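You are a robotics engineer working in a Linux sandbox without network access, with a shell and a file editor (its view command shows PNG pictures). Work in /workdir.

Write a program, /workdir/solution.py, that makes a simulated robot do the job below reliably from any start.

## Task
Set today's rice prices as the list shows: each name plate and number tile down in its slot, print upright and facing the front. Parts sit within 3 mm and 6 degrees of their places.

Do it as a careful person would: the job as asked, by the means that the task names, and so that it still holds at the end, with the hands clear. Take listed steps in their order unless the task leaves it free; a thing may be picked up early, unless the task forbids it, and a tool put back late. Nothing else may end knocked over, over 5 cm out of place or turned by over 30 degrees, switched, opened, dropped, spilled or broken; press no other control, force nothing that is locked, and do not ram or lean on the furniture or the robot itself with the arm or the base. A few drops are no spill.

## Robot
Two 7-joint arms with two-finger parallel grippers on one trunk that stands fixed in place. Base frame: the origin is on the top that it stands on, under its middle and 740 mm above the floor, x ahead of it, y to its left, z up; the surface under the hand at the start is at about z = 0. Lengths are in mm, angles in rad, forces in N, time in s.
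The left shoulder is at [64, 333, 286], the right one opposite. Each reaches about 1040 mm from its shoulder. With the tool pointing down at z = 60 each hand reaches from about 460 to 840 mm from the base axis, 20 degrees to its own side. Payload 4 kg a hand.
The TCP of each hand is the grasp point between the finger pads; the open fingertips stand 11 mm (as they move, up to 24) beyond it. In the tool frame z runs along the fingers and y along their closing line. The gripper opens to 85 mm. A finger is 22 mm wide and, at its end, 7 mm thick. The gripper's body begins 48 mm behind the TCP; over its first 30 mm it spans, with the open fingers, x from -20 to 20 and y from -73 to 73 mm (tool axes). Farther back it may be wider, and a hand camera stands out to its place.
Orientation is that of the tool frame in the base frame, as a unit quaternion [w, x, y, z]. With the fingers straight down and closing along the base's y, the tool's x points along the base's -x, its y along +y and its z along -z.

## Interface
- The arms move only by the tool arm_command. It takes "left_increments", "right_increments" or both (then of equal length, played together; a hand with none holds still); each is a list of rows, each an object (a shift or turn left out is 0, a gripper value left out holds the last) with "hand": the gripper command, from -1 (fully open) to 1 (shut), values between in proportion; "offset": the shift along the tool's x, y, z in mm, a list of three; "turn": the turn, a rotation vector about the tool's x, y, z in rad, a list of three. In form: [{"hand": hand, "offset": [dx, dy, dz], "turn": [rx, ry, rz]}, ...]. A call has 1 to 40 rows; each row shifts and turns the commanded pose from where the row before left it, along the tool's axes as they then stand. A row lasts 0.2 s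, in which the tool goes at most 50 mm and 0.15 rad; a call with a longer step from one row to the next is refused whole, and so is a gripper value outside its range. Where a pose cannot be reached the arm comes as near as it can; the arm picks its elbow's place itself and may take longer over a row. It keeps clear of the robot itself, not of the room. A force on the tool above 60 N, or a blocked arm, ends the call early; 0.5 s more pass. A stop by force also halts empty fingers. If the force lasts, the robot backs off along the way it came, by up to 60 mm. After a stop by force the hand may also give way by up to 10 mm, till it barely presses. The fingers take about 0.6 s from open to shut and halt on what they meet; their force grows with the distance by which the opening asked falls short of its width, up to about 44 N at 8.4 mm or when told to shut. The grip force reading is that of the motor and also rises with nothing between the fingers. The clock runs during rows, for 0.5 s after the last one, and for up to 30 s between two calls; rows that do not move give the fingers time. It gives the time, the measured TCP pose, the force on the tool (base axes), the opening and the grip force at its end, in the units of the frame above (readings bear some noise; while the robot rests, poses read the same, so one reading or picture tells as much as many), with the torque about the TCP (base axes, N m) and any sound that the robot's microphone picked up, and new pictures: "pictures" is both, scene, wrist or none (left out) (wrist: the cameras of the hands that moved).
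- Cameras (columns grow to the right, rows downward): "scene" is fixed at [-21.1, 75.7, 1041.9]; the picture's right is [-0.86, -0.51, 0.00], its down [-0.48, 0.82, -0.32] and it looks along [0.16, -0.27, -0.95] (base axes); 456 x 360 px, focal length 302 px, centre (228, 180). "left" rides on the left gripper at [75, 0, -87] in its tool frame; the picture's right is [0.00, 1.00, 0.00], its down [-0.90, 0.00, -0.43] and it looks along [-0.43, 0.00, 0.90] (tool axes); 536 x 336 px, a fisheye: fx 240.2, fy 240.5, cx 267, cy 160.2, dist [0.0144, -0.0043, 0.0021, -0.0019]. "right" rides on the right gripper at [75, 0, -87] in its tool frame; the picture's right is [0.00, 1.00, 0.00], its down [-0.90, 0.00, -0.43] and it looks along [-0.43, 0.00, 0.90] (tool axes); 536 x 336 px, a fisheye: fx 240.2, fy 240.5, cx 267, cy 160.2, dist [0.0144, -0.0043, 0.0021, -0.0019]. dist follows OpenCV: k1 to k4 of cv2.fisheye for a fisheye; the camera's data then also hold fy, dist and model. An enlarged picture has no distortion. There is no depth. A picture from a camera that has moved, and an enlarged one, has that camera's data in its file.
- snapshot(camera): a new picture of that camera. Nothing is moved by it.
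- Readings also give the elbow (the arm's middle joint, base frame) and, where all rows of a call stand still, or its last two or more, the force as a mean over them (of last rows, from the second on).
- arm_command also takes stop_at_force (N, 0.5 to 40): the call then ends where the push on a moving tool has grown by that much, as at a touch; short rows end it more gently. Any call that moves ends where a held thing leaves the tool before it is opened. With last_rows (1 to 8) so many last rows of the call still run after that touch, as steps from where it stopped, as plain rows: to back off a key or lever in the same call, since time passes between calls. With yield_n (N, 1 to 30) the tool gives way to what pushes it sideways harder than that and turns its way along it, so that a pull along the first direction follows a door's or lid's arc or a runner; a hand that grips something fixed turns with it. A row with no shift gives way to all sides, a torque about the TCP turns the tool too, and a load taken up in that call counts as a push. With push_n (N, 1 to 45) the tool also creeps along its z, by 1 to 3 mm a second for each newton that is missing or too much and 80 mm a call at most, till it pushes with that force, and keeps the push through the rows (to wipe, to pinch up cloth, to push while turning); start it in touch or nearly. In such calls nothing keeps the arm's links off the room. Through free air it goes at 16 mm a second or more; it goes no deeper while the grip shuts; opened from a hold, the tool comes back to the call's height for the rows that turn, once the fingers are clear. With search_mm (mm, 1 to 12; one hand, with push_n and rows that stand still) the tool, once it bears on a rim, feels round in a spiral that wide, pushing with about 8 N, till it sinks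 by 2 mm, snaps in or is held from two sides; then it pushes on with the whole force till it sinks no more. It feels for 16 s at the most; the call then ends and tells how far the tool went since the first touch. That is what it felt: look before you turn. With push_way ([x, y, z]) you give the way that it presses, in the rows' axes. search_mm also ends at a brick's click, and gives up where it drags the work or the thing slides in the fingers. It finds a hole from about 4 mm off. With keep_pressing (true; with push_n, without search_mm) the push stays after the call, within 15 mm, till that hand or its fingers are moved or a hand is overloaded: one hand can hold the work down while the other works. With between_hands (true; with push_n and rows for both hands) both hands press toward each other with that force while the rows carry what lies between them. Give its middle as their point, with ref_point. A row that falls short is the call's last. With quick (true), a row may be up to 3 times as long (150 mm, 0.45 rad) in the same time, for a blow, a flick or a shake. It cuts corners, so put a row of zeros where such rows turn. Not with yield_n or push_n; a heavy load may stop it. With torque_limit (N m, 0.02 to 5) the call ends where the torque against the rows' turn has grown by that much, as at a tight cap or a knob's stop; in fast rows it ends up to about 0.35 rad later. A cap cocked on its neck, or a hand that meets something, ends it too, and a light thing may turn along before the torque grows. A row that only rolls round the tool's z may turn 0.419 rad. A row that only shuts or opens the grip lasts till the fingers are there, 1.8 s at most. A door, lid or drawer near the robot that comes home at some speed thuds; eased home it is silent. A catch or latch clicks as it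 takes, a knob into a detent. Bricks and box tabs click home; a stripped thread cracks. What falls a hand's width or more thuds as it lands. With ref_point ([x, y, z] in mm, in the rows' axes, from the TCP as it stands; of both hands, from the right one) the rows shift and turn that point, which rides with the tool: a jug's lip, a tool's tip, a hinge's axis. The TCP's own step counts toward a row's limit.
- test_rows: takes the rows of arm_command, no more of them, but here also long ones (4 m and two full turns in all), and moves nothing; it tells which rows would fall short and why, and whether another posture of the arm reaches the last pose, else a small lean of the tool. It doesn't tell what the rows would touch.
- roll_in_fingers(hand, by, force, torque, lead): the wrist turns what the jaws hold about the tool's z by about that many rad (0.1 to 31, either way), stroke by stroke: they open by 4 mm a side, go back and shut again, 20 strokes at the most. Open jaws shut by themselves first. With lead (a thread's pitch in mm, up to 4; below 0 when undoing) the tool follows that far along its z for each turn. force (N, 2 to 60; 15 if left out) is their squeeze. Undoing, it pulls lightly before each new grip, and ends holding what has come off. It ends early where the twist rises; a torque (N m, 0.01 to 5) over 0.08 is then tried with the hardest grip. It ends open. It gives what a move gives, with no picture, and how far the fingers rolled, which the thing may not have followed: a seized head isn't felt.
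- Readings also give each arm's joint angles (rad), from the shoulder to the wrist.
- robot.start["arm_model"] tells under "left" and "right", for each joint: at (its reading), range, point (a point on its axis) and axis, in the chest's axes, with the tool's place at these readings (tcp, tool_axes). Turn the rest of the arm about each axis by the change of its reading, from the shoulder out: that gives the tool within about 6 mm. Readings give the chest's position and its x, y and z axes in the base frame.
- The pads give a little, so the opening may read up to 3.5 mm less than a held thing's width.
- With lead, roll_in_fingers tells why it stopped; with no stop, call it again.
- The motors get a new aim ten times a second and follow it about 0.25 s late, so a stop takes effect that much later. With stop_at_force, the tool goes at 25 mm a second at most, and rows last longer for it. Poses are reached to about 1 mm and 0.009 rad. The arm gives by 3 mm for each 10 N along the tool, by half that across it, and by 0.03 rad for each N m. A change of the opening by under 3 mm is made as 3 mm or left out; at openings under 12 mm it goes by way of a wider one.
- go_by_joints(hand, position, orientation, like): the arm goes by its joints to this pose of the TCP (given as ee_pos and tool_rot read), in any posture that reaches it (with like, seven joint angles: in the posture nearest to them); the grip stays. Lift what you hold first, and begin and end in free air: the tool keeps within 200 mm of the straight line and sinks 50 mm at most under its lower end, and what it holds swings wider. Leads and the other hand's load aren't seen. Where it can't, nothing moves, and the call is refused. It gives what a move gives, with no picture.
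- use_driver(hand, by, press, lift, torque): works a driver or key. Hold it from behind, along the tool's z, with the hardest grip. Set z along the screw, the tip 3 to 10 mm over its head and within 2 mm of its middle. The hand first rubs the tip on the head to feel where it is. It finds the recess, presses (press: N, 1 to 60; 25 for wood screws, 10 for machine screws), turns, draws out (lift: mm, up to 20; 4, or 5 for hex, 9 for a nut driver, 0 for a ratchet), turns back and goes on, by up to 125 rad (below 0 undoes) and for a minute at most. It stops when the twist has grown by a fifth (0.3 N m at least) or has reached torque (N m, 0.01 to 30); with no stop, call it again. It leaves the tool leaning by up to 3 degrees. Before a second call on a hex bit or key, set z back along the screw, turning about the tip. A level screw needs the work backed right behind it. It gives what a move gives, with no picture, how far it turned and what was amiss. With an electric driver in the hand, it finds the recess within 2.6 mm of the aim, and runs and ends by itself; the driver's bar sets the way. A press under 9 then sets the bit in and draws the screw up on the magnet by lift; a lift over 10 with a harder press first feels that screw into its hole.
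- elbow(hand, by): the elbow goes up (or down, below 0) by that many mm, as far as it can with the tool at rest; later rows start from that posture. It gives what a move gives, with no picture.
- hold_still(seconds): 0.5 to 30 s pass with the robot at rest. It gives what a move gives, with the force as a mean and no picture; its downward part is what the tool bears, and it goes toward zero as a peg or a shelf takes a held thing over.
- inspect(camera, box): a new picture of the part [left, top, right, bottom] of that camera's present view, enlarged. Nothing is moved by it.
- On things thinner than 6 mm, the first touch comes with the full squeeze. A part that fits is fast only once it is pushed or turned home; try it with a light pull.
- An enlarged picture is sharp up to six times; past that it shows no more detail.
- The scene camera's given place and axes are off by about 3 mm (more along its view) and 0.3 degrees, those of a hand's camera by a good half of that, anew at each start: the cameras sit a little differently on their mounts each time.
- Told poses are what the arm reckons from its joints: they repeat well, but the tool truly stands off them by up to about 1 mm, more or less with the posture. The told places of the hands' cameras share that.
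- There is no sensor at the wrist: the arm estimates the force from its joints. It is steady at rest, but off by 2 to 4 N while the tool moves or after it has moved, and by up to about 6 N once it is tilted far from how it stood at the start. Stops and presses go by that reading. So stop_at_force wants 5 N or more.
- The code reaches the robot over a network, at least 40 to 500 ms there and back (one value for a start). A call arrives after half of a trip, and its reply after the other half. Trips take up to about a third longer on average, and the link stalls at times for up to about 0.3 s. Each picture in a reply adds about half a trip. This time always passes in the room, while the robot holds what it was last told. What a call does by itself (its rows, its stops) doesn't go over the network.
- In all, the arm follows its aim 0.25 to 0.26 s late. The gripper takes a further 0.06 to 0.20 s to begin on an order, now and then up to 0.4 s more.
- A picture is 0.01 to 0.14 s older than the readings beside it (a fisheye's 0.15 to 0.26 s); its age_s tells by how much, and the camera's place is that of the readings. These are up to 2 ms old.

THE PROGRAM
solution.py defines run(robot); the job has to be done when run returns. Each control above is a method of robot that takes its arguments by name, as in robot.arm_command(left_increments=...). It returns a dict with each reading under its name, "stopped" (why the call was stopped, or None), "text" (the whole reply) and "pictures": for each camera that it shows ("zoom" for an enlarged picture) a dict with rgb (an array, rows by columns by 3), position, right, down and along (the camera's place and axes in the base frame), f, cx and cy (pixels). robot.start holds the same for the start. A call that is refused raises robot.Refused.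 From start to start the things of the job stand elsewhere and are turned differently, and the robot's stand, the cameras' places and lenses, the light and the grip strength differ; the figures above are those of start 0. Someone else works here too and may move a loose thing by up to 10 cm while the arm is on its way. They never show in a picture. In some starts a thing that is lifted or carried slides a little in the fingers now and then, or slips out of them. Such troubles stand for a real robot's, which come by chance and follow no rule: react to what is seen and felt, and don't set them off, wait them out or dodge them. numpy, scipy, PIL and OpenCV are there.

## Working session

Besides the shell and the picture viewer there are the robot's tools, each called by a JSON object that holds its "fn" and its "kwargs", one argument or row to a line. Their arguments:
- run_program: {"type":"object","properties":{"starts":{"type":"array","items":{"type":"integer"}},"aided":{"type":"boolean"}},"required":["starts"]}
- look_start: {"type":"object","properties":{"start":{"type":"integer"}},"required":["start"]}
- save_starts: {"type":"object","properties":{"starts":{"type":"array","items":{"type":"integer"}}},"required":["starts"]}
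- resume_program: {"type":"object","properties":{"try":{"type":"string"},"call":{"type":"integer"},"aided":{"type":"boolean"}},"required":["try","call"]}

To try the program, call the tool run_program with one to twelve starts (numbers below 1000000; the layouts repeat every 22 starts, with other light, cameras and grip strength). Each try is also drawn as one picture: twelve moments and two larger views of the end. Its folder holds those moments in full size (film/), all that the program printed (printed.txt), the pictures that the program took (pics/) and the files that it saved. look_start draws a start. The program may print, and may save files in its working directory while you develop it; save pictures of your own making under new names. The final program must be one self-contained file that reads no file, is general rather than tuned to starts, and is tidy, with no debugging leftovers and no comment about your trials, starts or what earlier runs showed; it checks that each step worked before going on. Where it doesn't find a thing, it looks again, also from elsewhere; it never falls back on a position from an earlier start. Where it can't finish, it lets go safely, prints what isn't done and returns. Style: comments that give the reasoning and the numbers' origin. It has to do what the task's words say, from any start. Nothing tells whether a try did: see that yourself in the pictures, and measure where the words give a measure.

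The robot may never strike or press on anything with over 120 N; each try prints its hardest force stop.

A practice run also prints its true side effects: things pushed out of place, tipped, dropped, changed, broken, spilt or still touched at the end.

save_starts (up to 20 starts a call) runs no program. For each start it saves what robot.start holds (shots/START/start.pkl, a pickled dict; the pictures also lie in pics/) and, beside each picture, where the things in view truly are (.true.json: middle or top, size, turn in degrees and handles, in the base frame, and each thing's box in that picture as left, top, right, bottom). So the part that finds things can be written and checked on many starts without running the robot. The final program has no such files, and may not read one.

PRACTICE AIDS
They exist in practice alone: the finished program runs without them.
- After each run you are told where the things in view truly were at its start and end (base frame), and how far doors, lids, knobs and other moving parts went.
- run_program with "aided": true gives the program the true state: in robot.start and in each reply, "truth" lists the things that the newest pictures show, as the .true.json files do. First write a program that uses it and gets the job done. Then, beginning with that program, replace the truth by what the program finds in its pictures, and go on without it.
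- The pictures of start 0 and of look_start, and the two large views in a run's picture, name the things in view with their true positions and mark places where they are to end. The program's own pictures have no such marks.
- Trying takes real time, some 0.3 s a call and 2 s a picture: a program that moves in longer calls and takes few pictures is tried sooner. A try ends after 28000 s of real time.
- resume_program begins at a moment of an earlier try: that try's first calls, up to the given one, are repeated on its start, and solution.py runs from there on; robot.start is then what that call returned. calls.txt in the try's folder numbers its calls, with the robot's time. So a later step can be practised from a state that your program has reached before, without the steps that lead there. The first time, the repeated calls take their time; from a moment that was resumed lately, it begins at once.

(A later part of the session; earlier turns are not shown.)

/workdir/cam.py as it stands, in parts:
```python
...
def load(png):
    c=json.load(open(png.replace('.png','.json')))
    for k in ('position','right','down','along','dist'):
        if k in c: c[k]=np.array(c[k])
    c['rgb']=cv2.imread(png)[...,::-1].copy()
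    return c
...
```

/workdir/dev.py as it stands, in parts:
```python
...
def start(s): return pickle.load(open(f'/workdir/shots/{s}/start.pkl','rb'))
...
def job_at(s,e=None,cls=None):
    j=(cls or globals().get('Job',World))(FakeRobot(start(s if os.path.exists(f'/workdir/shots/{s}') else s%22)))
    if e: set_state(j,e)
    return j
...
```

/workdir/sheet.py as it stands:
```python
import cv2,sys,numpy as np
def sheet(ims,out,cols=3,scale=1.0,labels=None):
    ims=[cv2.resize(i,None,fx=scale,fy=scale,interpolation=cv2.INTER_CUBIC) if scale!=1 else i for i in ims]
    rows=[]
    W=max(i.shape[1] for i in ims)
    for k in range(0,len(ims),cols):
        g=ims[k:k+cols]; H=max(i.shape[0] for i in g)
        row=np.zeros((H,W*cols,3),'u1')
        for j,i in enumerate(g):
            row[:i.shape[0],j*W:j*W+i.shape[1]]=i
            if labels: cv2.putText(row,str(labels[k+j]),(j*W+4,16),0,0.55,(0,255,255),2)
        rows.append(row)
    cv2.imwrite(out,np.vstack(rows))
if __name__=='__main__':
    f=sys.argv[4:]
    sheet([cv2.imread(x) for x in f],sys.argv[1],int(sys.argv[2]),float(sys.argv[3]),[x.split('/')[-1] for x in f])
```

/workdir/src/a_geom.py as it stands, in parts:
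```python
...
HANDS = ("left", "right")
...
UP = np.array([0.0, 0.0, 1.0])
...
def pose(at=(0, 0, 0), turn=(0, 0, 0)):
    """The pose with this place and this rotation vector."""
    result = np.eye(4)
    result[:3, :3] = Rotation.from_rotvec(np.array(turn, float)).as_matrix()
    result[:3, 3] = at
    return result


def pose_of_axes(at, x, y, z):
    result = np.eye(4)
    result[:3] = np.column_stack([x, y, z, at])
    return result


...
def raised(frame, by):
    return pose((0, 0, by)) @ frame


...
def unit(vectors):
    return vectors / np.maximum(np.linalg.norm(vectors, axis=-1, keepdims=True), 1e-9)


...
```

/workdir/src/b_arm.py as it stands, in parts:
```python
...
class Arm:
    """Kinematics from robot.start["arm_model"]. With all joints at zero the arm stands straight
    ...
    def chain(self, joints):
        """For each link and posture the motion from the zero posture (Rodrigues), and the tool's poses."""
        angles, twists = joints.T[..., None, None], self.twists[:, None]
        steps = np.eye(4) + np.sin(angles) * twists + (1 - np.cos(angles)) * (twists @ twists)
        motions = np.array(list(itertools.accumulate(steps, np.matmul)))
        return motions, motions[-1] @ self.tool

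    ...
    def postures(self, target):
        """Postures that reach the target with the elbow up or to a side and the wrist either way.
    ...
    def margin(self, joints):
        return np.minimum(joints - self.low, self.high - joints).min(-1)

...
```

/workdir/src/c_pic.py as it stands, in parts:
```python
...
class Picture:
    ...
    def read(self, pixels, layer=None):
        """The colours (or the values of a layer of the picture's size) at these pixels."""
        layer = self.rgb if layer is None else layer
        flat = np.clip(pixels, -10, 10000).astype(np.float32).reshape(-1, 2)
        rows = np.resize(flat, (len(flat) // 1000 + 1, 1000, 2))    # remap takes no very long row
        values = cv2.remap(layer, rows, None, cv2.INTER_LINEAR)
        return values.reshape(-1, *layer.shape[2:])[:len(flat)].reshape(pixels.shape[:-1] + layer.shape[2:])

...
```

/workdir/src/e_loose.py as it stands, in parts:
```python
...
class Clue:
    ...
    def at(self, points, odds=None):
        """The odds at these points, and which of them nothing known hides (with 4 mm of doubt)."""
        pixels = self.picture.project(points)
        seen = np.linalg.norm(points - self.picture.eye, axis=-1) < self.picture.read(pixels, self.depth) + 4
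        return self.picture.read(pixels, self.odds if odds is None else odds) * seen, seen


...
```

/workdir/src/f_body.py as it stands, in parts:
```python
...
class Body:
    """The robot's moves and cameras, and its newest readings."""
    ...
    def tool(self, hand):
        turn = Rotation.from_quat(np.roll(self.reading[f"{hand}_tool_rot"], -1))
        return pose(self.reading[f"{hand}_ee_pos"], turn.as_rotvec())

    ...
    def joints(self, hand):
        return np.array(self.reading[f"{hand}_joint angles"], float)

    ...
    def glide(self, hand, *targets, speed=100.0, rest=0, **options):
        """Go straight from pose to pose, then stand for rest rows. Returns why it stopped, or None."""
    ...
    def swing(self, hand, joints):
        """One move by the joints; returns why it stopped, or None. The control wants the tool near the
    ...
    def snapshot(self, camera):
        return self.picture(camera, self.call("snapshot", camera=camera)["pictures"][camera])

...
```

```bash
cd /workdir && ls runs/022_start34 | head -20; sed -n 884,892p runs/022_start34/calls.txt | cut -c1-400; grep -n "c88[0-9]\|c89[0-9]" runs/022_start34/out.txt | cut -c1-250 | head; grep -n "reply go_by" runs/022_start34/out.txt | cut -c1-300; python3 - <<'E'
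import json
T={}
for c in ['scene','left','right']:
    for t in json.load(open(f'/workdir/shots/34/pics/000_{c}.true.json'))['things']: T[t['name']]=t
for t in T.values():
    if 'plate' not in t['name'] and 'tile' not in t['name']: print(t)
E
```

```text
calls.txt
film
film.png
learnt.pkl
log.pkl
log1.pkl
log2.pkl
out.txt
pics
printed.txt
solution.py
884 2205.9 s go_by_joints
885 2207.6 s go_by_joints
886 2208.7 s go_by_joints
887 2211.1 s go_by_joints
888 2212.9 s go_by_joints
889 2213.9 s arm_command
890 2215.4 s go_by_joints
891 2217.7 s go_by_joints
892 2219.2 s go_by_joints
339:[2213s c890 p174] TROUBLE tile from seat 3: the left arm was stopped (left hand): the force on the tool passed its limit at 60 N (the readings are from after the stop); the commanded pose is now the measured one
341:[2213s c890 p174] SEARCH from [ 400.43 -199.79    3.5 ]
336:   reply go_by_joints stopped (left hand): the force on the tool passed its limit at 60 N (the readings are from after the stop); the commanded pose is now the measured one ['stops so far: 1, the hardest at 60 N', 'stopped (left hand): the force on the tool passed its limit at 60 N (the readings
337:   reply go_by_joints None ['stops so far: 1, the hardest at 60 N']
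338:   reply go_by_joints None ['stops so far: 1, the hardest at 60 N']
343:   reply go_by_joints None ['stops so far: 1, the hardest at 60 N']
344:   reply go_by_joints None ['stops so far: 1, the hardest at 60 N']
345:   reply go_by_joints None ['stops so far: 1, the hardest at 60 N']
346:   reply go_by_joints None ['stops so far: 1, the hardest at 60 N']
347:   reply go_by_joints None ['stops so far: 1, the hardest at 60 N']
349:   reply go_by_joints None ['stops so far: 1, the hardest at 60 N']
351:   reply go_by_joints None ['stops so far: 1, the hardest at 60 N']
352:   reply go_by_joints None ['stops so far: 1, the hardest at 60 N']
353:   reply go_by_joints None ['stops so far: 1, the hardest at 60 N']
354:   reply go_by_joints None ['stops so far: 1, the hardest at 60 N']
355:   reply go_by_joints None ['stops so far: 1, the hardest at 60 N']
357:   reply go_by_joints None ['stops so far: 1, the hardest at 60 N']
358:   reply go_by_joints None ['stops so far: 1, the hardest at 60 N']
359:   reply go_by_joints None ['stops so far: 1, the hardest at 60 N']
363:   reply go_by_joints None ['stops so far: 1, the hardest at 60 N']
364:   reply go_by_joints None ['stops so far: 1, the hardest at 60 N']
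365:   reply go_by_joints None ['stops so far: 1, the hardest at 60 N']
367:   reply go_by_joints None ['stops so far: 1, the hardest at 60 N']
369:   reply go_by_joints None ['stops so far: 1, the hardest at 60 N']
371:   reply go_by_joints None ['stops so far: 1, the hardest at 60 N']
373:   reply go_by_joints None ['stops so far: 1, the hardest at 60 N']
375:   reply go_by_joints None ['stops so far: 1, the hardest at 60 N']
382:   reply go_by_joints None ['stops so far: 1, the hardest at 60 N']
384:   reply go_by_joints None ['stops so far: 1, the hardest at 60 N']
385:   reply go_by_joints None ['stops so far: 1, the hardest at 60 N']
386:   reply go_by_joints None ['stops so far: 1, the hardest at 60 N']
397:   reply go_by_joints None ['stops so far: 1, the hardest at 60 N']
399:   reply go_by_joints None ['stops so far: 1, the hardest at 60 N']
401:   reply go_by_joints None ['stops so far: 1, the hardest at 60 N']
402:   reply go_by_joints None ['stops so far: 1, the hardest at 60 N']
406:   reply go_by_joints None ['stops so far: 1, the hardest at 60 N']
407:   reply go_by_joints None ['stops so far: 1, the hardest at 60 N']
408:   reply go_by_joints None ['stops so far: 1, the hardest at 60 N']
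410:   reply go_by_joints None ['stops so far: 1, the hardest at 60 N']
412:   reply go_by_joints None ['stops so far: 1, the hardest at 60 N']
414:   reply go_by_joints None ['stops so far: 1, the hardest at 60 N']
415:   reply go_by_joints None ['stops so far: 1, the hardest at 60 N']
416:   reply go_by_joints None ['stops so far: 1, the hardest at 60 N']
418:   reply go_by_joints None ['stops so far: 1, the hardest at 60 N']
420:   reply go_by_joints None ['stops so far: 1, the hardest at 60 N']
427:   reply go_by_joints None ['stops so far: 1, the hardest at 60 N']
428:   reply go_by_joints None ['stops so far: 1, the hardest at 60 N']
430:   reply go_by_joints None ['stops so far: 1, the hardest at 60 N']
441:   reply go_by_joints None ['stops so far: 1, the hardest at 60 N']
443:   reply go_by_joints None ['stops so far: 1, the hardest at 60 N']
445:   reply go_by_joints None ['stops so far: 1, the hardest at 60 N']
447:   reply go_by_joints None ['stops so far: 1, the hardest at 60 N']
448:   reply go_by_joints None ['stops so far: 1, the hardest at 60 N']
449:   reply go_by_joints None ['stops so far: 1, the hardest at 60 N']
450:   reply go_by_joints None ['stops so far: 1, the hardest at 60 N']
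451:   reply go_by_joints None ['stops so far: 1, the hardest at 60 N']
455:   reply go_by_joints None ['stops so far: 1, the hardest at 60 N']
456:   reply go_by_joints None ['stops so far: 1, the hardest at 60 N']
457:   reply go_by_joints None ['stops so far: 1, the hardest at 60 N']
459:   reply go_by_joints None ['stops so far: 1, the hardest at 60 N']
461:   reply go_by_joints None ['stops so far: 1, the hardest at 60 N']
463:   reply go_by_joints None ['stops so far: 1, the hardest at 60 N']
465:   reply go_by_joints None ['stops so far: 1, the hardest at 60 N']
467:   reply go_by_joints None ['stops so far: 1, the hardest at 60 N']
474:   reply go_by_joints None ['stops so far: 1, the hardest at 60 N']
485:   reply go_by_joints None ['stops so far: 1, the hardest at 60 N']
487:   reply go_by_joints None ['stops so far: 1, the hardest at 60 N']
488:   reply go_by_joints None ['stops so far: 1, the hardest at 60 N']
489:   reply go_by_joints None ['stops so far: 1, the hardest at 60 N']
490:   reply go_by_joints None ['stops so far: 1, the hardest at 60 N']
492:   reply go_by_joints None ['stops so far: 1, the hardest at 60 N']
493:   reply go_by_joints None ['stops so far: 1, the hardest at 60 N']
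494:   reply go_by_joints None ['stops so far: 1, the hardest at 60 N']
506:   reply go_by_joints None ['stops so far: 1, the hardest at 60 N']
507:   reply go_by_joints None ['stops so far: 1, the hardest at 60 N']
508:   reply go_by_joints None ['stops so far: 1, the hardest at 60 N']
510:   reply go_by_joints None ['stops so far: 1, the hardest at 60 N']
512:   reply go_by_joints None ['stops so far: 1, the hardest at 60 N']
513:   reply go_by_joints None ['stops so far: 1, the hardest at 60 N']
514:   reply go_by_joints None ['stops so far: 1, the hardest at 60 N']
515:   reply go_by_joints None ['stops so far: 1, the hardest at 60 N']
516:   reply go_by_joints None ['stops so far: 1, the hardest at 60 N']
528:   reply go_by_joints None ['stops so far: 1, the hardest at 60 N']
530:   reply go_by_joints None ['stops so far: 1, the hardest at 60 N']
532:   reply go_by_joints None ['stops so far: 1, the hardest at 60 N']
533:   reply go_by_joints None ['stops so far: 1, the hardest at 60 N']
534:   reply go_by_joints None ['stops so far: 1, the hardest at 60 N']
536:   reply go_by_joints None ['stops so far: 1, the hardest at 60 N']
540:   reply go_by_joints None ['stops so far: 1, the hardest at 60 N']
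542:   reply go_by_joints None ['stops so far: 1, the hardest at 60 N']
544:   reply go_by_joints None ['stops so far: 1, the hardest at 60 N']
546:   reply go_by_joints None ['stops so far: 1, the hardest at 60 N']
547:   reply go_by_joints None ['stops so far: 1, the hardest at 60 N']
549:   reply go_by_joints None ['stops so far: 1, the hardest at 60 N']
551:   reply go_by_joints None ['stops so far: 1, the hardest at 60 N']
552:   reply go_by_joints None ['stops so far: 1, the hardest at 60 N']
559:   reply go_by_joints None ['stops so far: 1, the hardest at 60 N']
560:   reply go_by_joints None ['stops so far: 1, the hardest at 60 N']
561:   reply go_by_joints None ['stops so far: 1, the hardest at 60 N']
562:   reply go_by_joints None ['stops so far: 1, the hardest at 60 N']
564:   reply go_by_joints None ['stops so far: 1, the hardest at 60 N']
571:   reply go_by_joints None ['stops so far: 1, the hardest at 60 N']
573:   reply go_by_joints None ['stops so far: 1, the hardest at 60 N']
575:   reply go_by_joints None ['stops so far: 1, the hardest at 60 N']
577:   reply go_by_joints None ['stops so far: 1, the hardest at 60 N']
578:   reply go_by_joints None ['stops so far: 1, the hardest at 60 N']
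579:   reply go_by_joints None ['stops so far: 1, the hardest at 60 N']
583:   reply go_by_joints None ['stops so far: 1, the hardest at 60 N']
584:   reply go_by_joints None ['stops so far: 1, the hardest at 60 N']
585:   reply go_by_joints None ['stops so far: 1, the hardest at 60 N']
587:   reply go_by_joints None ['stops so far: 1, the hardest at 60 N']
589:   reply go_by_joints None ['stops so far: 1, the hardest at 60 N']
591:   reply go_by_joints None ['stops so far: 1, the hardest at 60 N']
592:   reply go_by_joints None ['stops so far: 1, the hardest at 60 N']
594:   reply go_by_joints None ['stops so far: 1, the hardest at 60 N']
596:   reply go_by_joints None ['stops so far: 1, the hardest at 60 N']
597:   reply go_by_joints None ['stops so far: 1, the hardest at 60 N']
604:   reply go_by_joints None ['stops so far: 1, the hardest at 60 N']
605:   reply go_by_joints None ['stops so far: 1, the hardest at 60 N']
607:   reply go_by_joints None ['stops so far: 1, the hardest at 60 N']
617:   reply go_by_joints None ['stops so far: 1, the hardest at 60 N']
618:   reply go_by_joints None ['stops so far: 1, the hardest at 60 N']
619:   reply go_by_joints None ['stops so far: 1, the hardest at 60 N']
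621:   reply go_by_joints None ['stops so far: 1, the hardest at 60 N']
622:   reply go_by_joints None ['stops so far: 1, the hardest at 60 N']
623:   reply go_by_joints None ['stops so far: 1, the hardest at 60 N']
624:   reply go_by_joints None ['stops so far: 1, the hardest at 60 N']
625:   reply go_by_joints None ['stops so far: 1, the hardest at 60 N']
626:   reply go_by_joints None ['stops so far: 1, the hardest at 60 N']
641:   reply go_by_joints None ['stops so far: 1, the hardest at 60 N']
642:   reply go_by_joints None ['stops so far: 1, the hardest at 60 N']
643:   reply go_by_joints None ['stops so far: 1, the hardest at 60 N']
644:   reply go_by_joints None ['stops so far: 1, the hardest at 60 N']
646:   reply go_by_joints None ['stops so far: 1, the hardest at 60 N']
647:   reply go_by_joints None ['stops so far: 1, the hardest at 60 N']
648:   reply go_by_joints None ['stops so far: 1, the hardest at 60 N']
656:   reply go_by_joints None ['stops so far: 1, the hardest at 60 N']
672:   reply go_by_joints None ['stops so far: 1, the hardest at 60 N']
674:   reply go_by_joints None ['stops so far: 1, the hardest at 60 N']
676:   reply go_by_joints None ['stops so far: 1, the hardest at 60 N']
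678:   reply go_by_joints None ['stops so far: 1, the hardest at 60 N']
680:   reply go_by_joints None ['stops so far: 1, the hardest at 60 N']
682:   reply go_by_joints None ['stops so far: 1, the hardest at 60 N']
689:   reply go_by_joints None ['stops so far: 1, the hardest at 60 N']
691:   reply go_by_joints None ['stops so far: 1, the hardest at 60 N']
692:   reply go_by_joints None ['stops so far: 1, the hardest at 60 N']
{'name': 'box lid', 'centre': [550.0, 546.0, 67.0], 'size': [190.0, 95.0, 6.0], 'yaw': -103.0, 'tilt': 0, 'foot_top_z': [64.0, 70.0], 'box': [457, 160, 500, 208]}
{'name': 'rice price list', 'centre': [551.0, 196.0, 173.0], 'size': [420.0, 200.0, 345.0], 'yaw': -93.0, 'tilt': 0, 'foot_top_z': [0.0, 345.0], 'box': [229, 127, 517, 358]}
{'name': 'left clip', 'centre': [572.0, 642.0, 53.0], 'handles': [[572.0, 642.0, 39.0]], 'moves': 'turns', 'axis': [0.98, -0.22, 0.0], 'pivot': [571.0, 640.0, 67.0], 'now': -0.0, 'shut_open': [0.0, 100.0]}
{'name': 'right clip', 'centre': [528.0, 450.0, 53.0], 'handles': [[528.0, 449.0, 39.0]], 'moves': 'turns', 'axis': [-0.98, 0.22, 0.0], 'pivot': [529.0, 451.0, 67.0], 'now': -0.0, 'shut_open': [0.0, 100.0]}
```

```bash
cd /workdir && cat src/d_fit.py | sed -n 1,60p; cat ed.py
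```

```text
# ---------------------------------------------------------------------------- fitting models to edges
class Edges:
    """Points on a model's edges, with each edge's direction, in the model's own frame. With bright,
    the edges run anticlockwise (seen from above) round something redder than its surroundings."""

    def __init__(self, lines, spacing, bright=False):
        points, ways = [], []
        for one, other in lines:
            count = max(3, int(np.linalg.norm(other - one) / spacing))
            points.append(one + np.outer((np.arange(count) + 0.75) / (count + 0.5), other - one))
            ways.append(np.tile(unit(other - one), (count, 1)))
        self.points, self.ways, self.bright = np.concatenate(points), np.concatenate(ways), bright


def ring(corners):
    return list(zip(corners, np.roll(corners, -1, axis=0)))


def top_corners(box):
    return apply(box[0], box[1] * np.array([(-1, -1, 1), (1, -1, 1), (1, 1, 1), (-1, 1, 1)]))


def box_lines(box):
    top = top_corners(box)
    bottom = top - 2 * box[1][2] * box[0][:3, 2]
    return ring(top) + list(zip(top, bottom)) + ring(bottom)


class Sighting:
    """How strong an edge the picture has across each visible point of a model near a pose."""

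    def __init__(self, picture, edges, frame, boxes, reach):
        self.picture = picture
        points, ways = apply(frame, edges.points), edges.ways @ frame[:3, :3].T
        self.pixels = picture.project(points)
        run = picture.project(points + ways) - self.pixels
        self.scale = picture.focal[0] / np.linalg.norm(points - picture.eye, axis=1)    # px per mm
        keep = picture.sees(points, boxes) & (np.linalg.norm(run, axis=1) > 0.25 * self.scale)
        self.points, self.pixels, self.scale, run = edges.points[keep], self.pixels[keep], self.scale[keep], run[keep]
        # Each direction gets the same say, or long edges would drown the short ones that cross them.
        axis = np.abs(edges.ways[keep]).argmax(1)
        self.share = 1 / np.maximum(np.bincount(axis, minlength=3), 0.04 * len(keep) + 2)[axis]
        along = unit(run)
        self.across = np.c_[-along[:, 1], along[:, 0]]
        self.typical = np.median(self.scale) if keep.any() else 1.0
        self.pitch = max(0.5, reach * self.typical / 40)
        count = int((reach * self.typical + 3) / self.pitch)
        self.offsets = np.arange(-count, count + 1) * self.pitch
        lines = self.pixels[:, None] + self.offsets[:, None] * self.across[:, None]
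        colours = np.mean([picture.read(lines + aside * along[:, None]) for aside in (-2, -1, 0, 1, 2)], axis=0)
        slope = gaussian_filter1d(colours, max(1.0, 0.9 / self.pitch), axis=1, order=1)
        rise = np.maximum(-slope[..., 0], 0) if edges.bright else np.linalg.norm(slope, axis=-1) * 0.7
        # The step in grey levels that this slope stands for; wood grain makes up to about 15.
        self.step = rise * 2.5 * max(1.0, 1.2 / self.pitch) * picture.shows(lines)
        self.strength = self.step ** 2 / (self.step ** 2 + (60 if edges.bright else 22) ** 2)

    def shift(self, frame, camera=None):
        """How many px across its edge each point lies from where it was looked for."""
        return ((self.picture.project(apply(frame, self.points), camera) - self.pixels) * self.across).sum(1)

def edit(p,old,new):
    p='/workdir/src/'+p; s=open(p).read(); assert s.count(old)==1,(p,old[:60],s.count(old)); open(p,'w').write(s.replace(old,new))
def between(p,a,b,new):
    p='/workdir/src/'+p; s=open(p).read(); i=s.index(a); k=s.index(b,i) if b else len(s); open(p,'w').write(s[:i]+new+s[k:])
```

```bash
cd /workdir && sed -n 325,341p runs/022_start34/out.txt | cut -c1-260; cat > solution.py <<'E'
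def run(robot):
    for k,v in robot.start.items():
        if k.startswith('left') or k in ('clock','stopped'): print(k,v)
    print([(t['name'],t['centre'],t.get('size')) for t in robot.snapshot(camera='left').get('truth',[]) if 'plate' not in t['name'] and 'tile' not in t['name']])
E
```

```text
[2176s c872 p172]   fit 0.28 [ 0.4 -0.7 10.5] [-0.1 -0.3 -0.5] | true number two tile [ -1.   -0.6 -10.3] tilt 5/0
[2176s c872 p172]   fit 0.13 [ 0.7  2.4 14.6] [-4.4  0.5 -0.5] | true number two tile [ -1.1  -2.6 -14.6] tilt 5/4
[2176s c872 p172]   fit 0.91 [ 2.3 -1.8 -1.6] [ 4.7 -4.1 -0.6] | true number two tile [-2.7  0.6  2. ] tilt 5/6
[2176s c872 p172]   fit 0.54 [-0.1 -0.2  0.6] [-0.   0.2  0.2] | true brown rice plate [-1.9  1.  -0.4] tilt 0/0
[2176s c872 p172]   fit 0.63 [-0.5 -0.2 -0.2] [ 0.1 -0.1 -0.2] | true number four tile [-0.9  0.1  0.5] tilt 0/0
[2176s c872 p172]   fit 0.59 [ 1.1 -0.2  0.6] [0.2 0.1 0.1] | true white rice plate [-1.8  1.3 -0.4] tilt 0/0
[2176s c872 p172]   fit 0.71 [-0.4 -0.5  0.4] [0.2 0.3 0.4] | true number five tile [-1.   1.1 -0.2] tilt 0/0
[2176s c872 p172]   fit 0.50 [-0.3 -0.3 -0.3] [ 0.2  0.6 -0. ] | true number four tile [-0.8  0.3  0.5] tilt 0/1
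[2176s c872 p172]   fit 0.64 [ 0.1 -0.1 -0.1] [0.3 0.2 0.3] | true red rice plate [-1.5  0.3  0.3] tilt 0/0
[2176s c872 p172]   fit 0.74 [ 0.5 -0.2  0. ] [0.3 0.2 0.2] | true number six tile [-0.6  1.   0.2] tilt 0/0
[2176s c872 p172] SEARCH from [ 400.43 -199.79    3.5 ]
   reply go_by_joints stopped (left hand): the force on the tool passed its limit at 60 N (the readings are from after the stop); the commanded pose is now the measured one ['stops so far: 1, the hardest at 60 N', 'stopped (left hand): the force on the tool pa
   reply go_by_joints None ['stops so far: 1, the hardest at 60 N']
   reply go_by_joints None ['stops so far: 1, the hardest at 60 N']
[2213s c890 p174] TROUBLE tile from seat 3: the left arm was stopped (left hand): the force on the tool passed its limit at 60 N (the readings are from after the stop); the commanded pose is now the measured one
tile from seat 3: the left arm was stopped (left hand): the force on the tool passed its limit at 60 N (the readings are from after the stop); the commanded pose is now the measured one
[2213s c890 p174] SEARCH from [ 400.43 -199.79    3.5 ]
```

{"fn": "resume_program", "kwargs": {
  "try": "022_start34",
  "call": 888,
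  "aided": true
}}

```text
start 34: the program ran to its end; ended at 2224 s after 1 calls; force stops 1, the hardest at 60 N; side effects: none; picture: runs/023_start34/film.png
truly, at the start (base frame, mm): red rice plate middle [329.0, 574.0, 48.0], turned -116.0 degrees; white rice plate middle [278.0, 598.0, 48.0], turned -116.0 degrees; brown rice plate middle [276.0, 466.0, 48.0], turned -116.0 degrees; sticky rice plate middle [226.0, 490.0, 48.0], turned -116.0 degrees; number five tile middle [231.0, 43.0, 48.0], turned -82.0 degrees; number two tile middle [182.0, 36.0, 48.0], turned -82.0 degrees; number four tile middle [132.0, 29.0, 48.0], turned -82.0 degrees; number four tile middle [241.0, -26.0, 48.0], turned -82.0 degrees; number eight tile middle [192.0, -33.0, 48.0], turned -82.0 degrees; number seven tile middle [143.0, -41.0, 48.0], turned -82.0 degrees; number six tile middle [252.0, -96.0, 48.0], turned -82.0 degrees; number six tile middle [153.0, -110.0, 48.0], turned -82.0 degrees; box lid middle [550.0, 546.0, 67.0], turned -103.0 degrees; rice price list middle [551.0, 196.0, 173.0], turned -93.0 degrees; left clip middle [572.0, 642.0, 53.0], turned to -0.0 degrees (shut 0.0, open 100.0); right clip middle [528.0, 450.0, 53.0], turned to -0.0 degrees (shut 0.0, open 100.0)
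truly, at the end (base frame, mm): red rice plate middle [295.0, 288.0, 122.0], turned -95.0 degrees; white rice plate middle [249.0, 291.0, 98.0], turned -94.0 degrees; brown rice plate middle [203.0, 296.0, 74.0], turned -95.0 degrees; sticky rice plate middle [157.0, 298.0, 50.0], turned -95.0 degrees; number five tile middle [241.0, 199.0, 98.0], turned -95.0 degrees; number two tile middle [145.0, 152.0, 50.0], turned -95.0 degrees; number four tile middle [190.0, 148.0, 74.0], turned -95.0 degrees; number four tile middle [236.0, 145.0, 98.0], turned -95.0 degrees; number eight tile middle [328.0, -54.0, 4.0], turned -146.0 degrees; number seven tile middle [147.0, 207.0, 50.0], turned -95.0 degrees; number six tile middle [287.0, 194.0, 122.0], turned -95.0 degrees; number six tile middle [164.0, 173.0, 42.0], turned 85.0 degrees; salt carton middle [414.0, -370.0, 45.0], turned -92.0 degrees
truly, parts that move: left clip turns from 0 (shut) to 100 (open) degrees: -0 at the start, -0 to -0 on the way, -0 at the end; right clip turns from 0 (shut) to 100 (open) degrees: -0 at the start, -0 to -0 on the way, -0 at the end
stopped None
clock 2223.9
left_ee_pos [-191.4, 145.9, 1151.9]
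left_tool_rot [0.725, 0.463, -0.233, -0.453]
left_ft_force [2.6, -3.0, -0.1]
left_wrist_torque [0.03, 0.26, -0.69]
left_gripper_width 81.2
left_grasp_force 0.1
left_joint angles [1.107, -0.087, -0.33, 0.33, 1.843, -0.981, 1.74]
left_elbow [47.7, 367.2, 705.0]
[('salt carton', [414.0, -370.0, 45.0], [190.0, 420.0, 90.0])]
```

View /workdir/runs/023_start34/film.png

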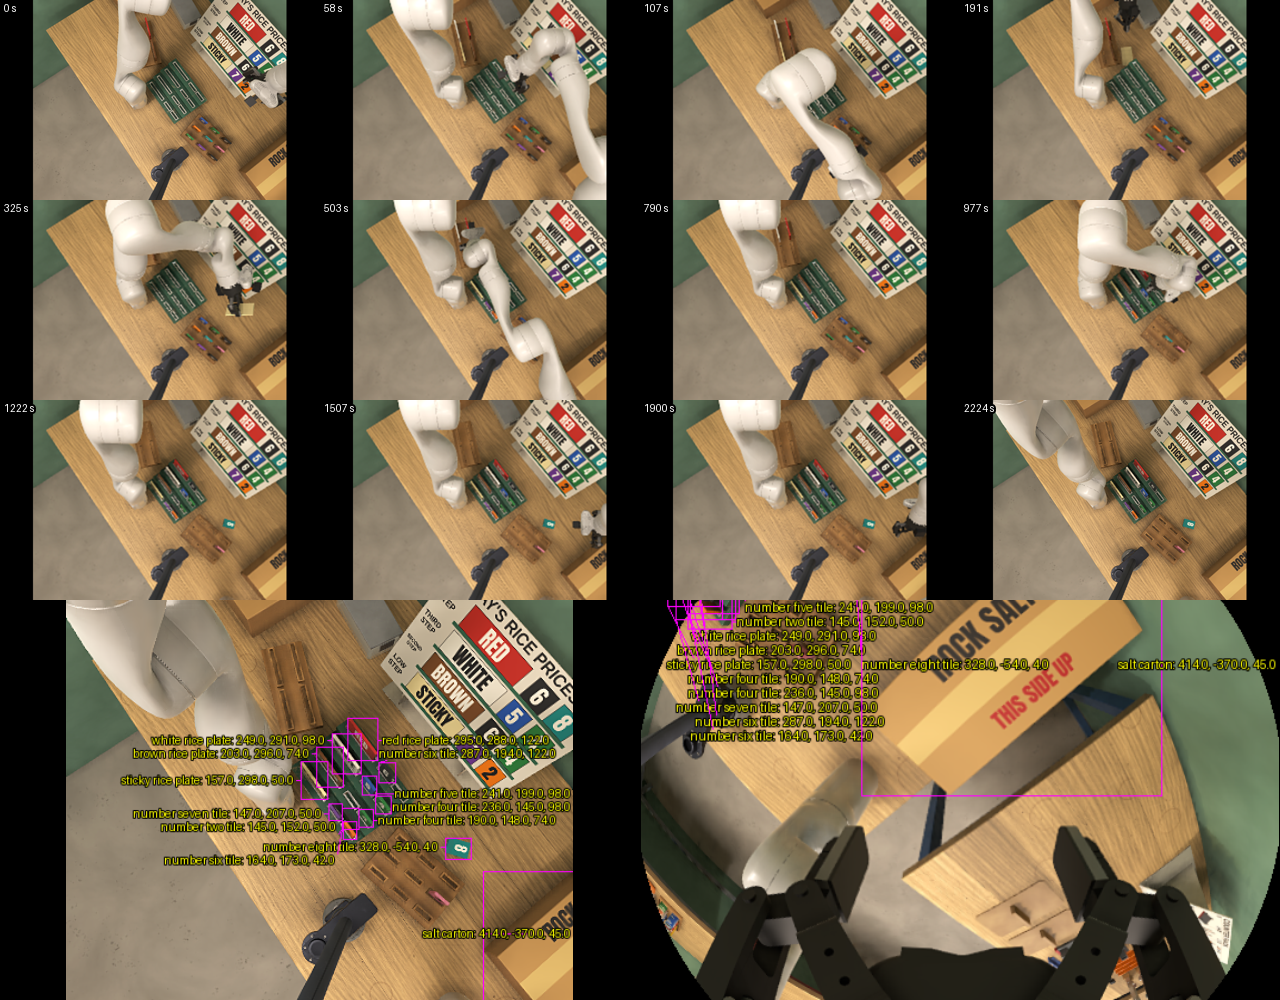

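```bash
cd /workdir && ls runs/023_start34/pics | tail; python3 - <<'E'
import pickle,numpy as np
for s in (0,1,2,3,12,34):
    st=pickle.load(open(f'/workdir/shots/{s}/start.pkl','rb')); print(s,st['pictures']['scene']['position'],st['chest position'])
E
cat src/[a-h]_*.py > solution.py; cat >> solution.py <<'E'
def run(robot):
    import pickle
    st=dict(robot.start)
    r=robot.snapshot(camera='left'); cv2.imwrite('l0.png',r['pictures']['left']['rgb'][...,::-1])
    p=robot.start['right_ee_pos']; print(p, robot.start['right_joint angles'])
    target=np.array([-150,80,950.]); at=np.array([250,-350,750.])
    z=unit(target-at)
    for roll in (0,1.57,3.14,-1.57):
        y=unit(np.cross(z,UP)); T=pose_of_axes(at,np.cross(y,z),y,z)@pose(turn=(0,0,roll))@pose(turn=(0,0.3,0))
        try:
            robot.go_by_joints(hand='right',position=at.tolist(),orientation=np.roll(Rotation.from_matrix(T[:3,:3]).as_quat(),1).tolist()); break
        except robot.Refused as e: print(e)
    r=robot.snapshot(camera='right'); cv2.imwrite('r0.png',r['pictures']['right']['rgb'][...,::-1]); pickle.dump(r['pictures']['right'],open('r0.pkl','wb'))
    r=robot.inspect(camera='right',box=[130,0,400,270]); cv2.imwrite('r1.png',r['pictures']['zoom']['rgb'][...,::-1]); pickle.dump(r['pictures']['zoom'],open('r1.pkl','wb'))
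E
```

```text
957_left.json
957_left.png
0 [ -21.1   75.7 1041.9] [-0.1, 0.0, 285.7]
1 [-131.9  107.6 1399.3] [0.2, 0.2, 285.8]
2 [-271.4 -247.3  790.4] [-0.2, -0.0, 285.9]
3 [-18.5 295.  942.3] [-0.1, 0.1, 286.0]
12 [-126.9  151.7 1043.8] [-0.1, -0.0, 285.8]
34 [  24.6  121.9 1080.9] [-0.1, 0.1, 285.8]
```

{"fn": "resume_program", "kwargs": {
  "try": "022_start34",
  "call": 888
}}

```text
start 34: the program ran to its end; ended at 2224 s after 7 calls; force stops 0; side effects: none; picture: runs/024_start34/film.png
truly, at the start (base frame, mm): red rice plate middle [329.0, 574.0, 48.0], turned -116.0 degrees; white rice plate middle [278.0, 598.0, 48.0], turned -116.0 degrees; brown rice plate middle [276.0, 466.0, 48.0], turned -116.0 degrees; sticky rice plate middle [226.0, 490.0, 48.0], turned -116.0 degrees; number five tile middle [231.0, 43.0, 48.0], turned -82.0 degrees; number two tile middle [182.0, 36.0, 48.0], turned -82.0 degrees; number four tile middle [132.0, 29.0, 48.0], turned -82.0 degrees; number four tile middle [241.0, -26.0, 48.0], turned -82.0 degrees; number eight tile middle [192.0, -33.0, 48.0], turned -82.0 degrees; number seven tile middle [143.0, -41.0, 48.0], turned -82.0 degrees; number six tile middle [252.0, -96.0, 48.0], turned -82.0 degrees; number six tile middle [153.0, -110.0, 48.0], turned -82.0 degrees; box lid middle [550.0, 546.0, 67.0], turned -103.0 degrees; rice price list middle [551.0, 196.0, 173.0], turned -93.0 degrees; left clip middle [572.0, 642.0, 53.0], turned to -0.0 degrees (shut 0.0, open 100.0); right clip middle [528.0, 450.0, 53.0], turned to -0.0 degrees (shut 0.0, open 100.0)
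truly, at the end (base frame, mm): red rice plate middle [295.0, 288.0, 122.0], turned -95.0 degrees; white rice plate middle [249.0, 291.0, 98.0], turned -94.0 degrees; brown rice plate middle [203.0, 296.0, 74.0], turned -95.0 degrees; sticky rice plate middle [157.0, 298.0, 50.0], turned -95.0 degrees; number five tile middle [241.0, 199.0, 98.0], turned -95.0 degrees; number two tile middle [145.0, 152.0, 50.0], turned -95.0 degrees; number four tile middle [190.0, 148.0, 74.0], turned -95.0 degrees; number four tile middle [236.0, 145.0, 98.0], turned -95.0 degrees; number eight tile middle [328.0, -54.0, 4.0], turned -146.0 degrees; number seven tile middle [147.0, 207.0, 50.0], turned -95.0 degrees; number six tile middle [287.0, 194.0, 122.0], turned -95.0 degrees; number six tile middle [164.0, 173.0, 42.0], turned 85.0 degrees; salt carton middle [414.0, -370.0, 45.0], turned -92.0 degrees
truly, parts that move: left clip turns from 0 (shut) to 100 (open) degrees: -0 at the start, -0 to -0 on the way, -0 at the end; right clip turns from 0 (shut) to 100 (open) degrees: -0 at the start, -0 to -0 on the way, -0 at the end
[310.0, -375.4, 415.8] [0.045, -0.147, 0.183, 1.642, 0.028, 1.648, 0.923]
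it found no way there; nothing moved
it found no way there; nothing moved
it found no way there; nothing moved
it found no way there; nothing moved
```

```bash
cd /workdir && python3 - <<'E'
import cv2,numpy as np
a=cv2.imread('runs/024_start34/l0.png'); print(a.shape)
cv2.imwrite('view/a.png',cv2.resize(a,None,fx=1.5,fy=1.5))
E
```

```text
(336, 536, 3)
```

View /workdir/view/a.png

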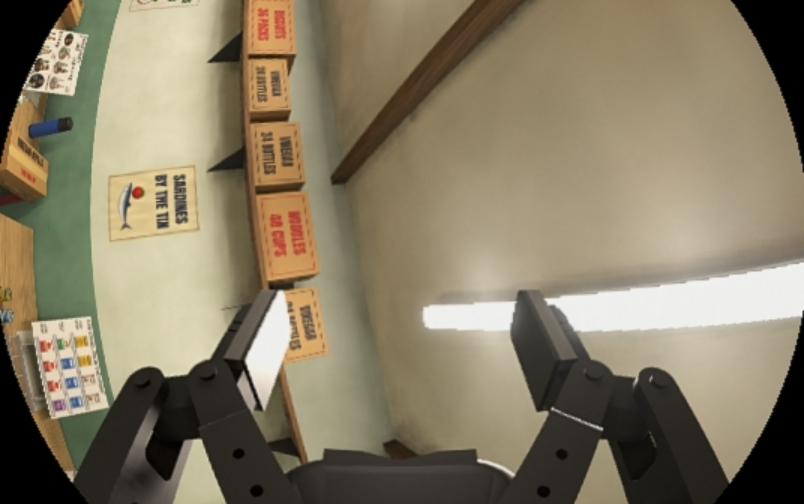

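```bash
cd /workdir && cat src/[a-h]_*.py > solution.py; python3 - >> solution.py <<'E'
import pickle
st=pickle.load(open('/workdir/shots/34/start.pkl','rb'))
print('MODEL=',repr(st['arm_model']))
E
cat >> solution.py <<'E'
def run(robot):
    import pickle
    st=dict(robot.start); st['arm_model']=MODEL
    b=Body.__new__(Body); b.robot=robot; b.reading=st; b.arms={h:Arm(h,st) for h in HANDS}
    target=np.array([-150,80,950.]); at=np.array([200,-420,800.])
    z=unit(target-at); y=unit(np.cross(z,UP))
    Q=np.concatenate([b.arms['right'].postures(pose_of_axes(at,np.cross(y,z),y,z)@pose(turn=(0,0,roll))@pose(turn=(0,0.3,0))) for roll in (0,1.57,3.14,-1.57)])
    q=Q[np.abs(Q-b.joints('right'))[:,:4].sum(1).argmin()]; print(q)
    b.glide('right',raised(b.tool('right'),250))
    print(b.swing('right',q)); robot.hold_still(seconds=1)
    r=robot.snapshot(camera='right'); cv2.imwrite('r0.png',r['pictures']['right']['rgb'][...,::-1]); pickle.dump(r['pictures']['right'],open('r0.pkl','wb'))
    r=robot.inspect(camera='right',box=[130,0,400,270]); cv2.imwrite('r1.png',r['pictures']['zoom']['rgb'][...,::-1]); pickle.dump(r['pictures']['zoom'],open('r1.pkl','wb'))
E
```

```text
(no output)
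```

{"fn": "resume_program", "kwargs": {
  "try": "022_start34",
  "call": 888
}}

```text
start 34: the program crashed; ended at 2224 s after 0 calls; force stops 0; side effects: none; picture: runs/025_start34/film.png
truly, at the start (base frame, mm): red rice plate middle [329.0, 574.0, 48.0], turned -116.0 degrees; white rice plate middle [278.0, 598.0, 48.0], turned -116.0 degrees; brown rice plate middle [276.0, 466.0, 48.0], turned -116.0 degrees; sticky rice plate middle [226.0, 490.0, 48.0], turned -116.0 degrees; number five tile middle [231.0, 43.0, 48.0], turned -82.0 degrees; number two tile middle [182.0, 36.0, 48.0], turned -82.0 degrees; number four tile middle [132.0, 29.0, 48.0], turned -82.0 degrees; number four tile middle [241.0, -26.0, 48.0], turned -82.0 degrees; number eight tile middle [192.0, -33.0, 48.0], turned -82.0 degrees; number seven tile middle [143.0, -41.0, 48.0], turned -82.0 degrees; number six tile middle [252.0, -96.0, 48.0], turned -82.0 degrees; number six tile middle [153.0, -110.0, 48.0], turned -82.0 degrees; box lid middle [550.0, 546.0, 67.0], turned -103.0 degrees; rice price list middle [551.0, 196.0, 173.0], turned -93.0 degrees; left clip middle [572.0, 642.0, 53.0], turned to -0.0 degrees (shut 0.0, open 100.0); right clip middle [528.0, 450.0, 53.0], turned to -0.0 degrees (shut 0.0, open 100.0)
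truly, at the end (base frame, mm): red rice plate middle [295.0, 288.0, 122.0], turned -95.0 degrees; white rice plate middle [249.0, 291.0, 98.0], turned -94.0 degrees; brown rice plate middle [203.0, 296.0, 74.0], turned -95.0 degrees; sticky rice plate middle [157.0, 298.0, 50.0], turned -95.0 degrees; number five tile middle [241.0, 199.0, 98.0], turned -95.0 degrees; number two tile middle [145.0, 152.0, 50.0], turned -95.0 degrees; number four tile middle [190.0, 148.0, 74.0], turned -95.0 degrees; number four tile middle [236.0, 145.0, 98.0], turned -95.0 degrees; number eight tile middle [328.0, -54.0, 4.0], turned -146.0 degrees; number seven tile middle [147.0, 207.0, 50.0], turned -95.0 degrees; number six tile middle [287.0, 194.0, 122.0], turned -95.0 degrees; number six tile middle [164.0, 173.0, 42.0], turned 85.0 degrees; salt carton middle [414.0, -370.0, 45.0], turned -92.0 degrees
truly, parts that move: left clip turns from 0 (shut) to 100 (open) degrees: -0 at the start, -0 to -0 on the way, -0 at the end; right clip turns from 0 (shut) to 100 (open) degrees: -0 at the start, -0 to -0 on the way, -0 at the end
Traceback (most recent call last):
  File "solution.py", line 1421, in run
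    q=Q[np.abs(Q-b.joints('right'))[:,:4].sum(1).argmin()]; print(q)
        ~~~~~~~~~~~~~~~~~~~~~~~~~~~~~~~~~~~~~~~~~~~~~~~^^
ValueError: attempt to get argmin of an empty sequence
```

```bash
cd /workdir && python3 - <<'E'
import cv2,numpy as np
a=cv2.imread('runs/025_start34/r0.png'); b=cv2.imread('runs/025_start34/r1.png')
a=cv2.resize(a,None,fx=1.5,fy=1.5); b=cv2.resize(b,(504,504))
cv2.imwrite('view/a.png',np.hstack([a,b]))
E
```

```text
[ WARN:0@0.011] global loadsave.cpp:275 findDecoder imread_('runs/025_start34/r0.png'): can't open/read file: check file path/integrity
[ WARN:0@0.011] global loadsave.cpp:275 findDecoder imread_('runs/025_start34/r1.png'): can't open/read file: check file path/integrity
Traceback (most recent call last):
  File "<stdin>", line 3, in <module>
cv2.error: OpenCV(4.12.0) /io/opencv/modules/imgproc/src/resize.cpp:4208: error: (-215:Assertion failed) !ssize.empty() in function 'resize'
```

View /workdir/view/a.png

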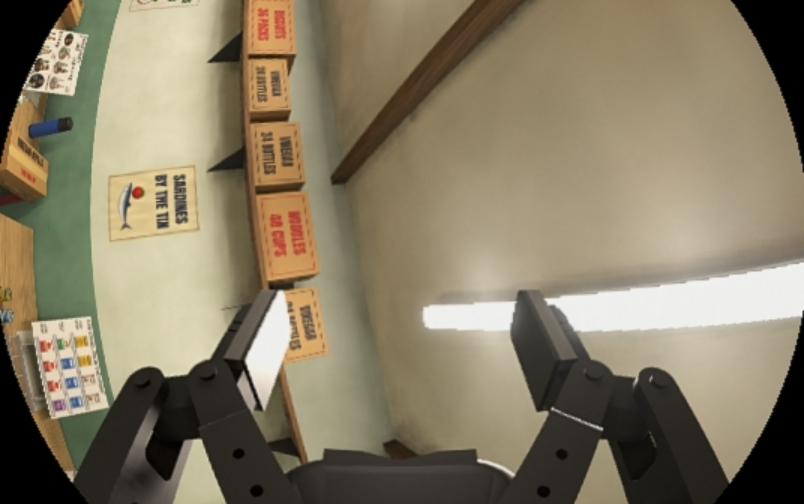

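```bash
cd /workdir && cat > t62.py <<'E'
from dev import *
j=job_at(34); arm=j.arms['right']; q0=np.array([0.045, -0.147, 0.183, 1.642, 0.028, 1.648, 0.923]); rng=np.random.default_rng(0)
Q=q0+rng.uniform(-1,1,(200000,7))*(1,0.5,1,1,2,3,2.5); Q=Q[arm.margin(Q)>0.15]
T=arm.chain(Q)[1]; C=T@j.eye['right']; target=np.array([-150,80,950.])
w=unit(target-C[:,:3,3]); a=((C@pose(turn=(0.2,0,0)))[:,:3,2]*w).sum(1)
ok=(a>0.99)&(T[:,2,3]>550)&(T[:,2,3]<900)&(T[:,0,3]>120)&(T[:,1,3]<-200)
Q=Q[ok]; q=Q[np.abs(Q-q0).sum(1).argmin()]; print(q.round(3).tolist()); print(arm.chain(np.linspace(q0,q,9))[1][:,:3,3])
E
python3 t62.py
```

```text
Traceback (most recent call last):
  File "/workdir/t62.py", line 7, in <module>
    Q=Q[ok]; q=Q[np.abs(Q-q0).sum(1).argmin()]; print(q.round(3).tolist()); print(arm.chain(np.linspace(q0,q,9))[1][:,:3,3])
                 ~~~~~~~~~~~~~~~~~~~~~~~~~~^^
ValueError: attempt to get argmin of an empty sequence
```

```bash
cd /workdir && sed -i 's/(1,0.5,1,1,2,3,2.5)/(1.5,1,1.5,1,3,3.5,3)/; s/T\[:,2,3\]<900/T[:,2,3]<1000/; s/a>0.99/a>0.98/' t62.py && python3 t62.py
```

```text
Traceback (most recent call last):
  File "/workdir/t62.py", line 7, in <module>
    Q=Q[ok]; q=Q[np.abs(Q-q0).sum(1).argmin()]; print(q.round(3).tolist()); print(arm.chain(np.linspace(q0,q,9))[1][:,:3,3])
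                 ~~~~~~~~~~~~~~~~~~~~~~~~~~^^
ValueError: attempt to get argmin of an empty sequence
```

```bash
cd /workdir && sed -i 's/^ok=.*/ok=(a>0.98)\&(T[:,2,3]>550)\&(T[:,1,3]<-200); print(ok.sum())/' t62.py && python3 t62.py
```

```text
16
[0.659, -1.131, 0.903, 1.573, -1.3, 1.883, 1.085]
[[ 309.95 -374.76  415.98]
 [ 292.72 -330.57  452.56]
 [ 268.69 -292.68  497.3 ]
 [ 235.06 -265.34  549.22]
 [ 190.31 -253.21  605.41]
 [ 134.8  -260.69  661.23]
 [  71.09 -291.1   710.74]
 [   3.82 -345.81  747.44]
 [ -60.83 -423.58  765.08]]
```

```bash
cd /workdir && python3 - <<'E'
s=open('solution.py').read()
i=s.index("    target=np.array([-150,80,950.])"); k=s.index("    print(b.swing")
open('solution.py','w').write(s[:i]+"    q=np.array([0.659, -1.131, 0.903, 1.573, -1.3, 1.883, 1.085])\n"+s[k:])
E
```

```text
(no output)
```

{"fn": "resume_program", "kwargs": {
  "try": "022_start34",
  "call": 888
}}

```text
start 34: the program ran to its end; ended at 2233 s after 11 calls; force stops 0; side effects: none; picture: runs/026_start34/film.png
truly, at the start (base frame, mm): red rice plate middle [329.0, 574.0, 48.0], turned -116.0 degrees; white rice plate middle [278.0, 598.0, 48.0], turned -116.0 degrees; brown rice plate middle [276.0, 466.0, 48.0], turned -116.0 degrees; sticky rice plate middle [226.0, 490.0, 48.0], turned -116.0 degrees; number five tile middle [231.0, 43.0, 48.0], turned -82.0 degrees; number two tile middle [182.0, 36.0, 48.0], turned -82.0 degrees; number four tile middle [132.0, 29.0, 48.0], turned -82.0 degrees; number four tile middle [241.0, -26.0, 48.0], turned -82.0 degrees; number eight tile middle [192.0, -33.0, 48.0], turned -82.0 degrees; number seven tile middle [143.0, -41.0, 48.0], turned -82.0 degrees; number six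 tile middle [252.0, -96.0, 48.0], turned -82.0 degrees; number six tile middle [153.0, -110.0, 48.0], turned -82.0 degrees; box lid middle [550.0, 546.0, 67.0], turned -103.0 degrees; rice price list middle [551.0, 196.0, 173.0], turned -93.0 degrees; left clip middle [572.0, 642.0, 53.0], turned to -0.0 degrees (shut 0.0, open 100.0); right clip middle [528.0, 450.0, 53.0], turned to -0.0 degrees (shut 0.0, open 100.0)
truly, at the end (base frame, mm): red rice plate middle [295.0, 288.0, 122.0], turned -95.0 degrees; white rice plate middle [249.0, 291.0, 98.0], turned -94.0 degrees; brown rice plate middle [203.0, 296.0, 74.0], turned -95.0 degrees; sticky rice plate middle [157.0, 298.0, 50.0], turned -95.0 degrees; number five tile middle [241.0, 199.0, 98.0], turned -95.0 degrees; number two tile middle [145.0, 152.0, 50.0], turned -95.0 degrees; number four tile middle [190.0, 148.0, 74.0], turned -95.0 degrees; number four tile middle [236.0, 145.0, 98.0], turned -95.0 degrees; number eight tile middle [328.0, -54.0, 4.0], turned -146.0 degrees; number seven tile middle [147.0, 207.0, 50.0], turned -95.0 degrees; number six tile middle [287.0, 194.0, 122.0], turned -95.0 degrees; number six tile middle [164.0, 173.0, 42.0], turned 85.0 degrees
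truly, parts that move: left clip turns from 0 (shut) to 100 (open) degrees: -0 at the start, -0 to -0 on the way, -0 at the end; right clip turns from 0 (shut) to 100 (open) degrees: -0 at the start, -0 to -0 on the way, -0 at the end
None
```

```bash
cd /workdir && rm view/a.png; python3 - <<'E'
import cv2,numpy as np
a=cv2.imread('runs/026_start34/r0.png'); b=cv2.imread('runs/026_start34/r1.png')
a=cv2.resize(a,None,fx=1.5,fy=1.5); b=cv2.resize(b,(504,504))
cv2.imwrite('view/a.png',np.hstack([a,b]))
E
```

```text
(no output)
```

View /workdir/view/a.png

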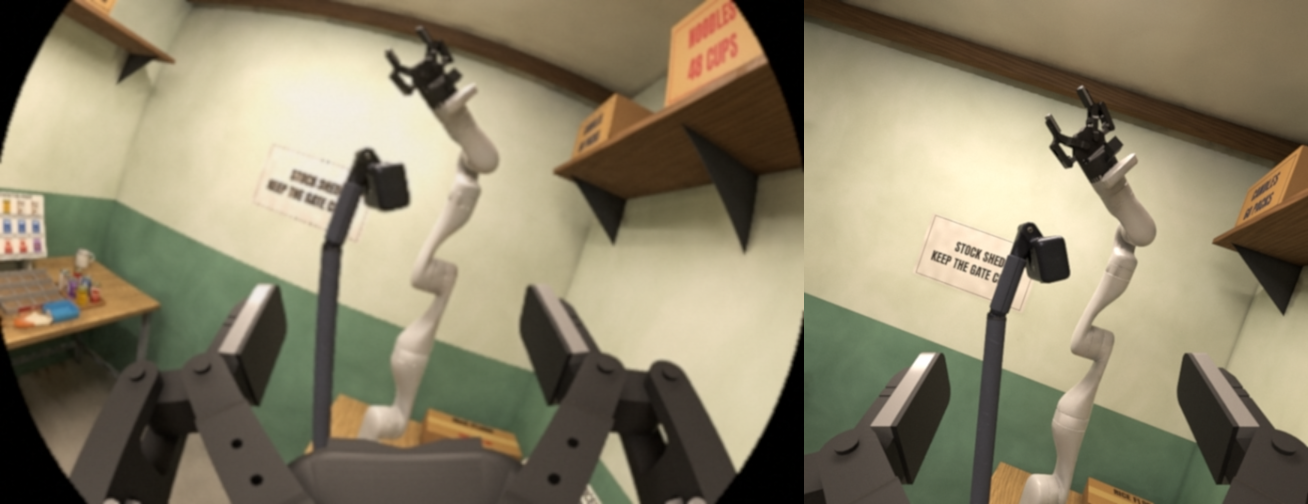

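```bash
cd /workdir && cat > solution.py <<'E'
import cv2,pickle
def run(robot):
    for k,v in robot.start.items():
        if k.startswith('left') or k in ('clock','stopped'): print(k,v)
    for c in ('left','scene'):
        r=robot.snapshot(camera=c); cv2.imwrite(c+'0.png',r['pictures'][c]['rgb'][...,::-1]); pickle.dump(r['pictures'][c],open(c+'0.pkl','wb'))
E
```

```text
(no output)
```

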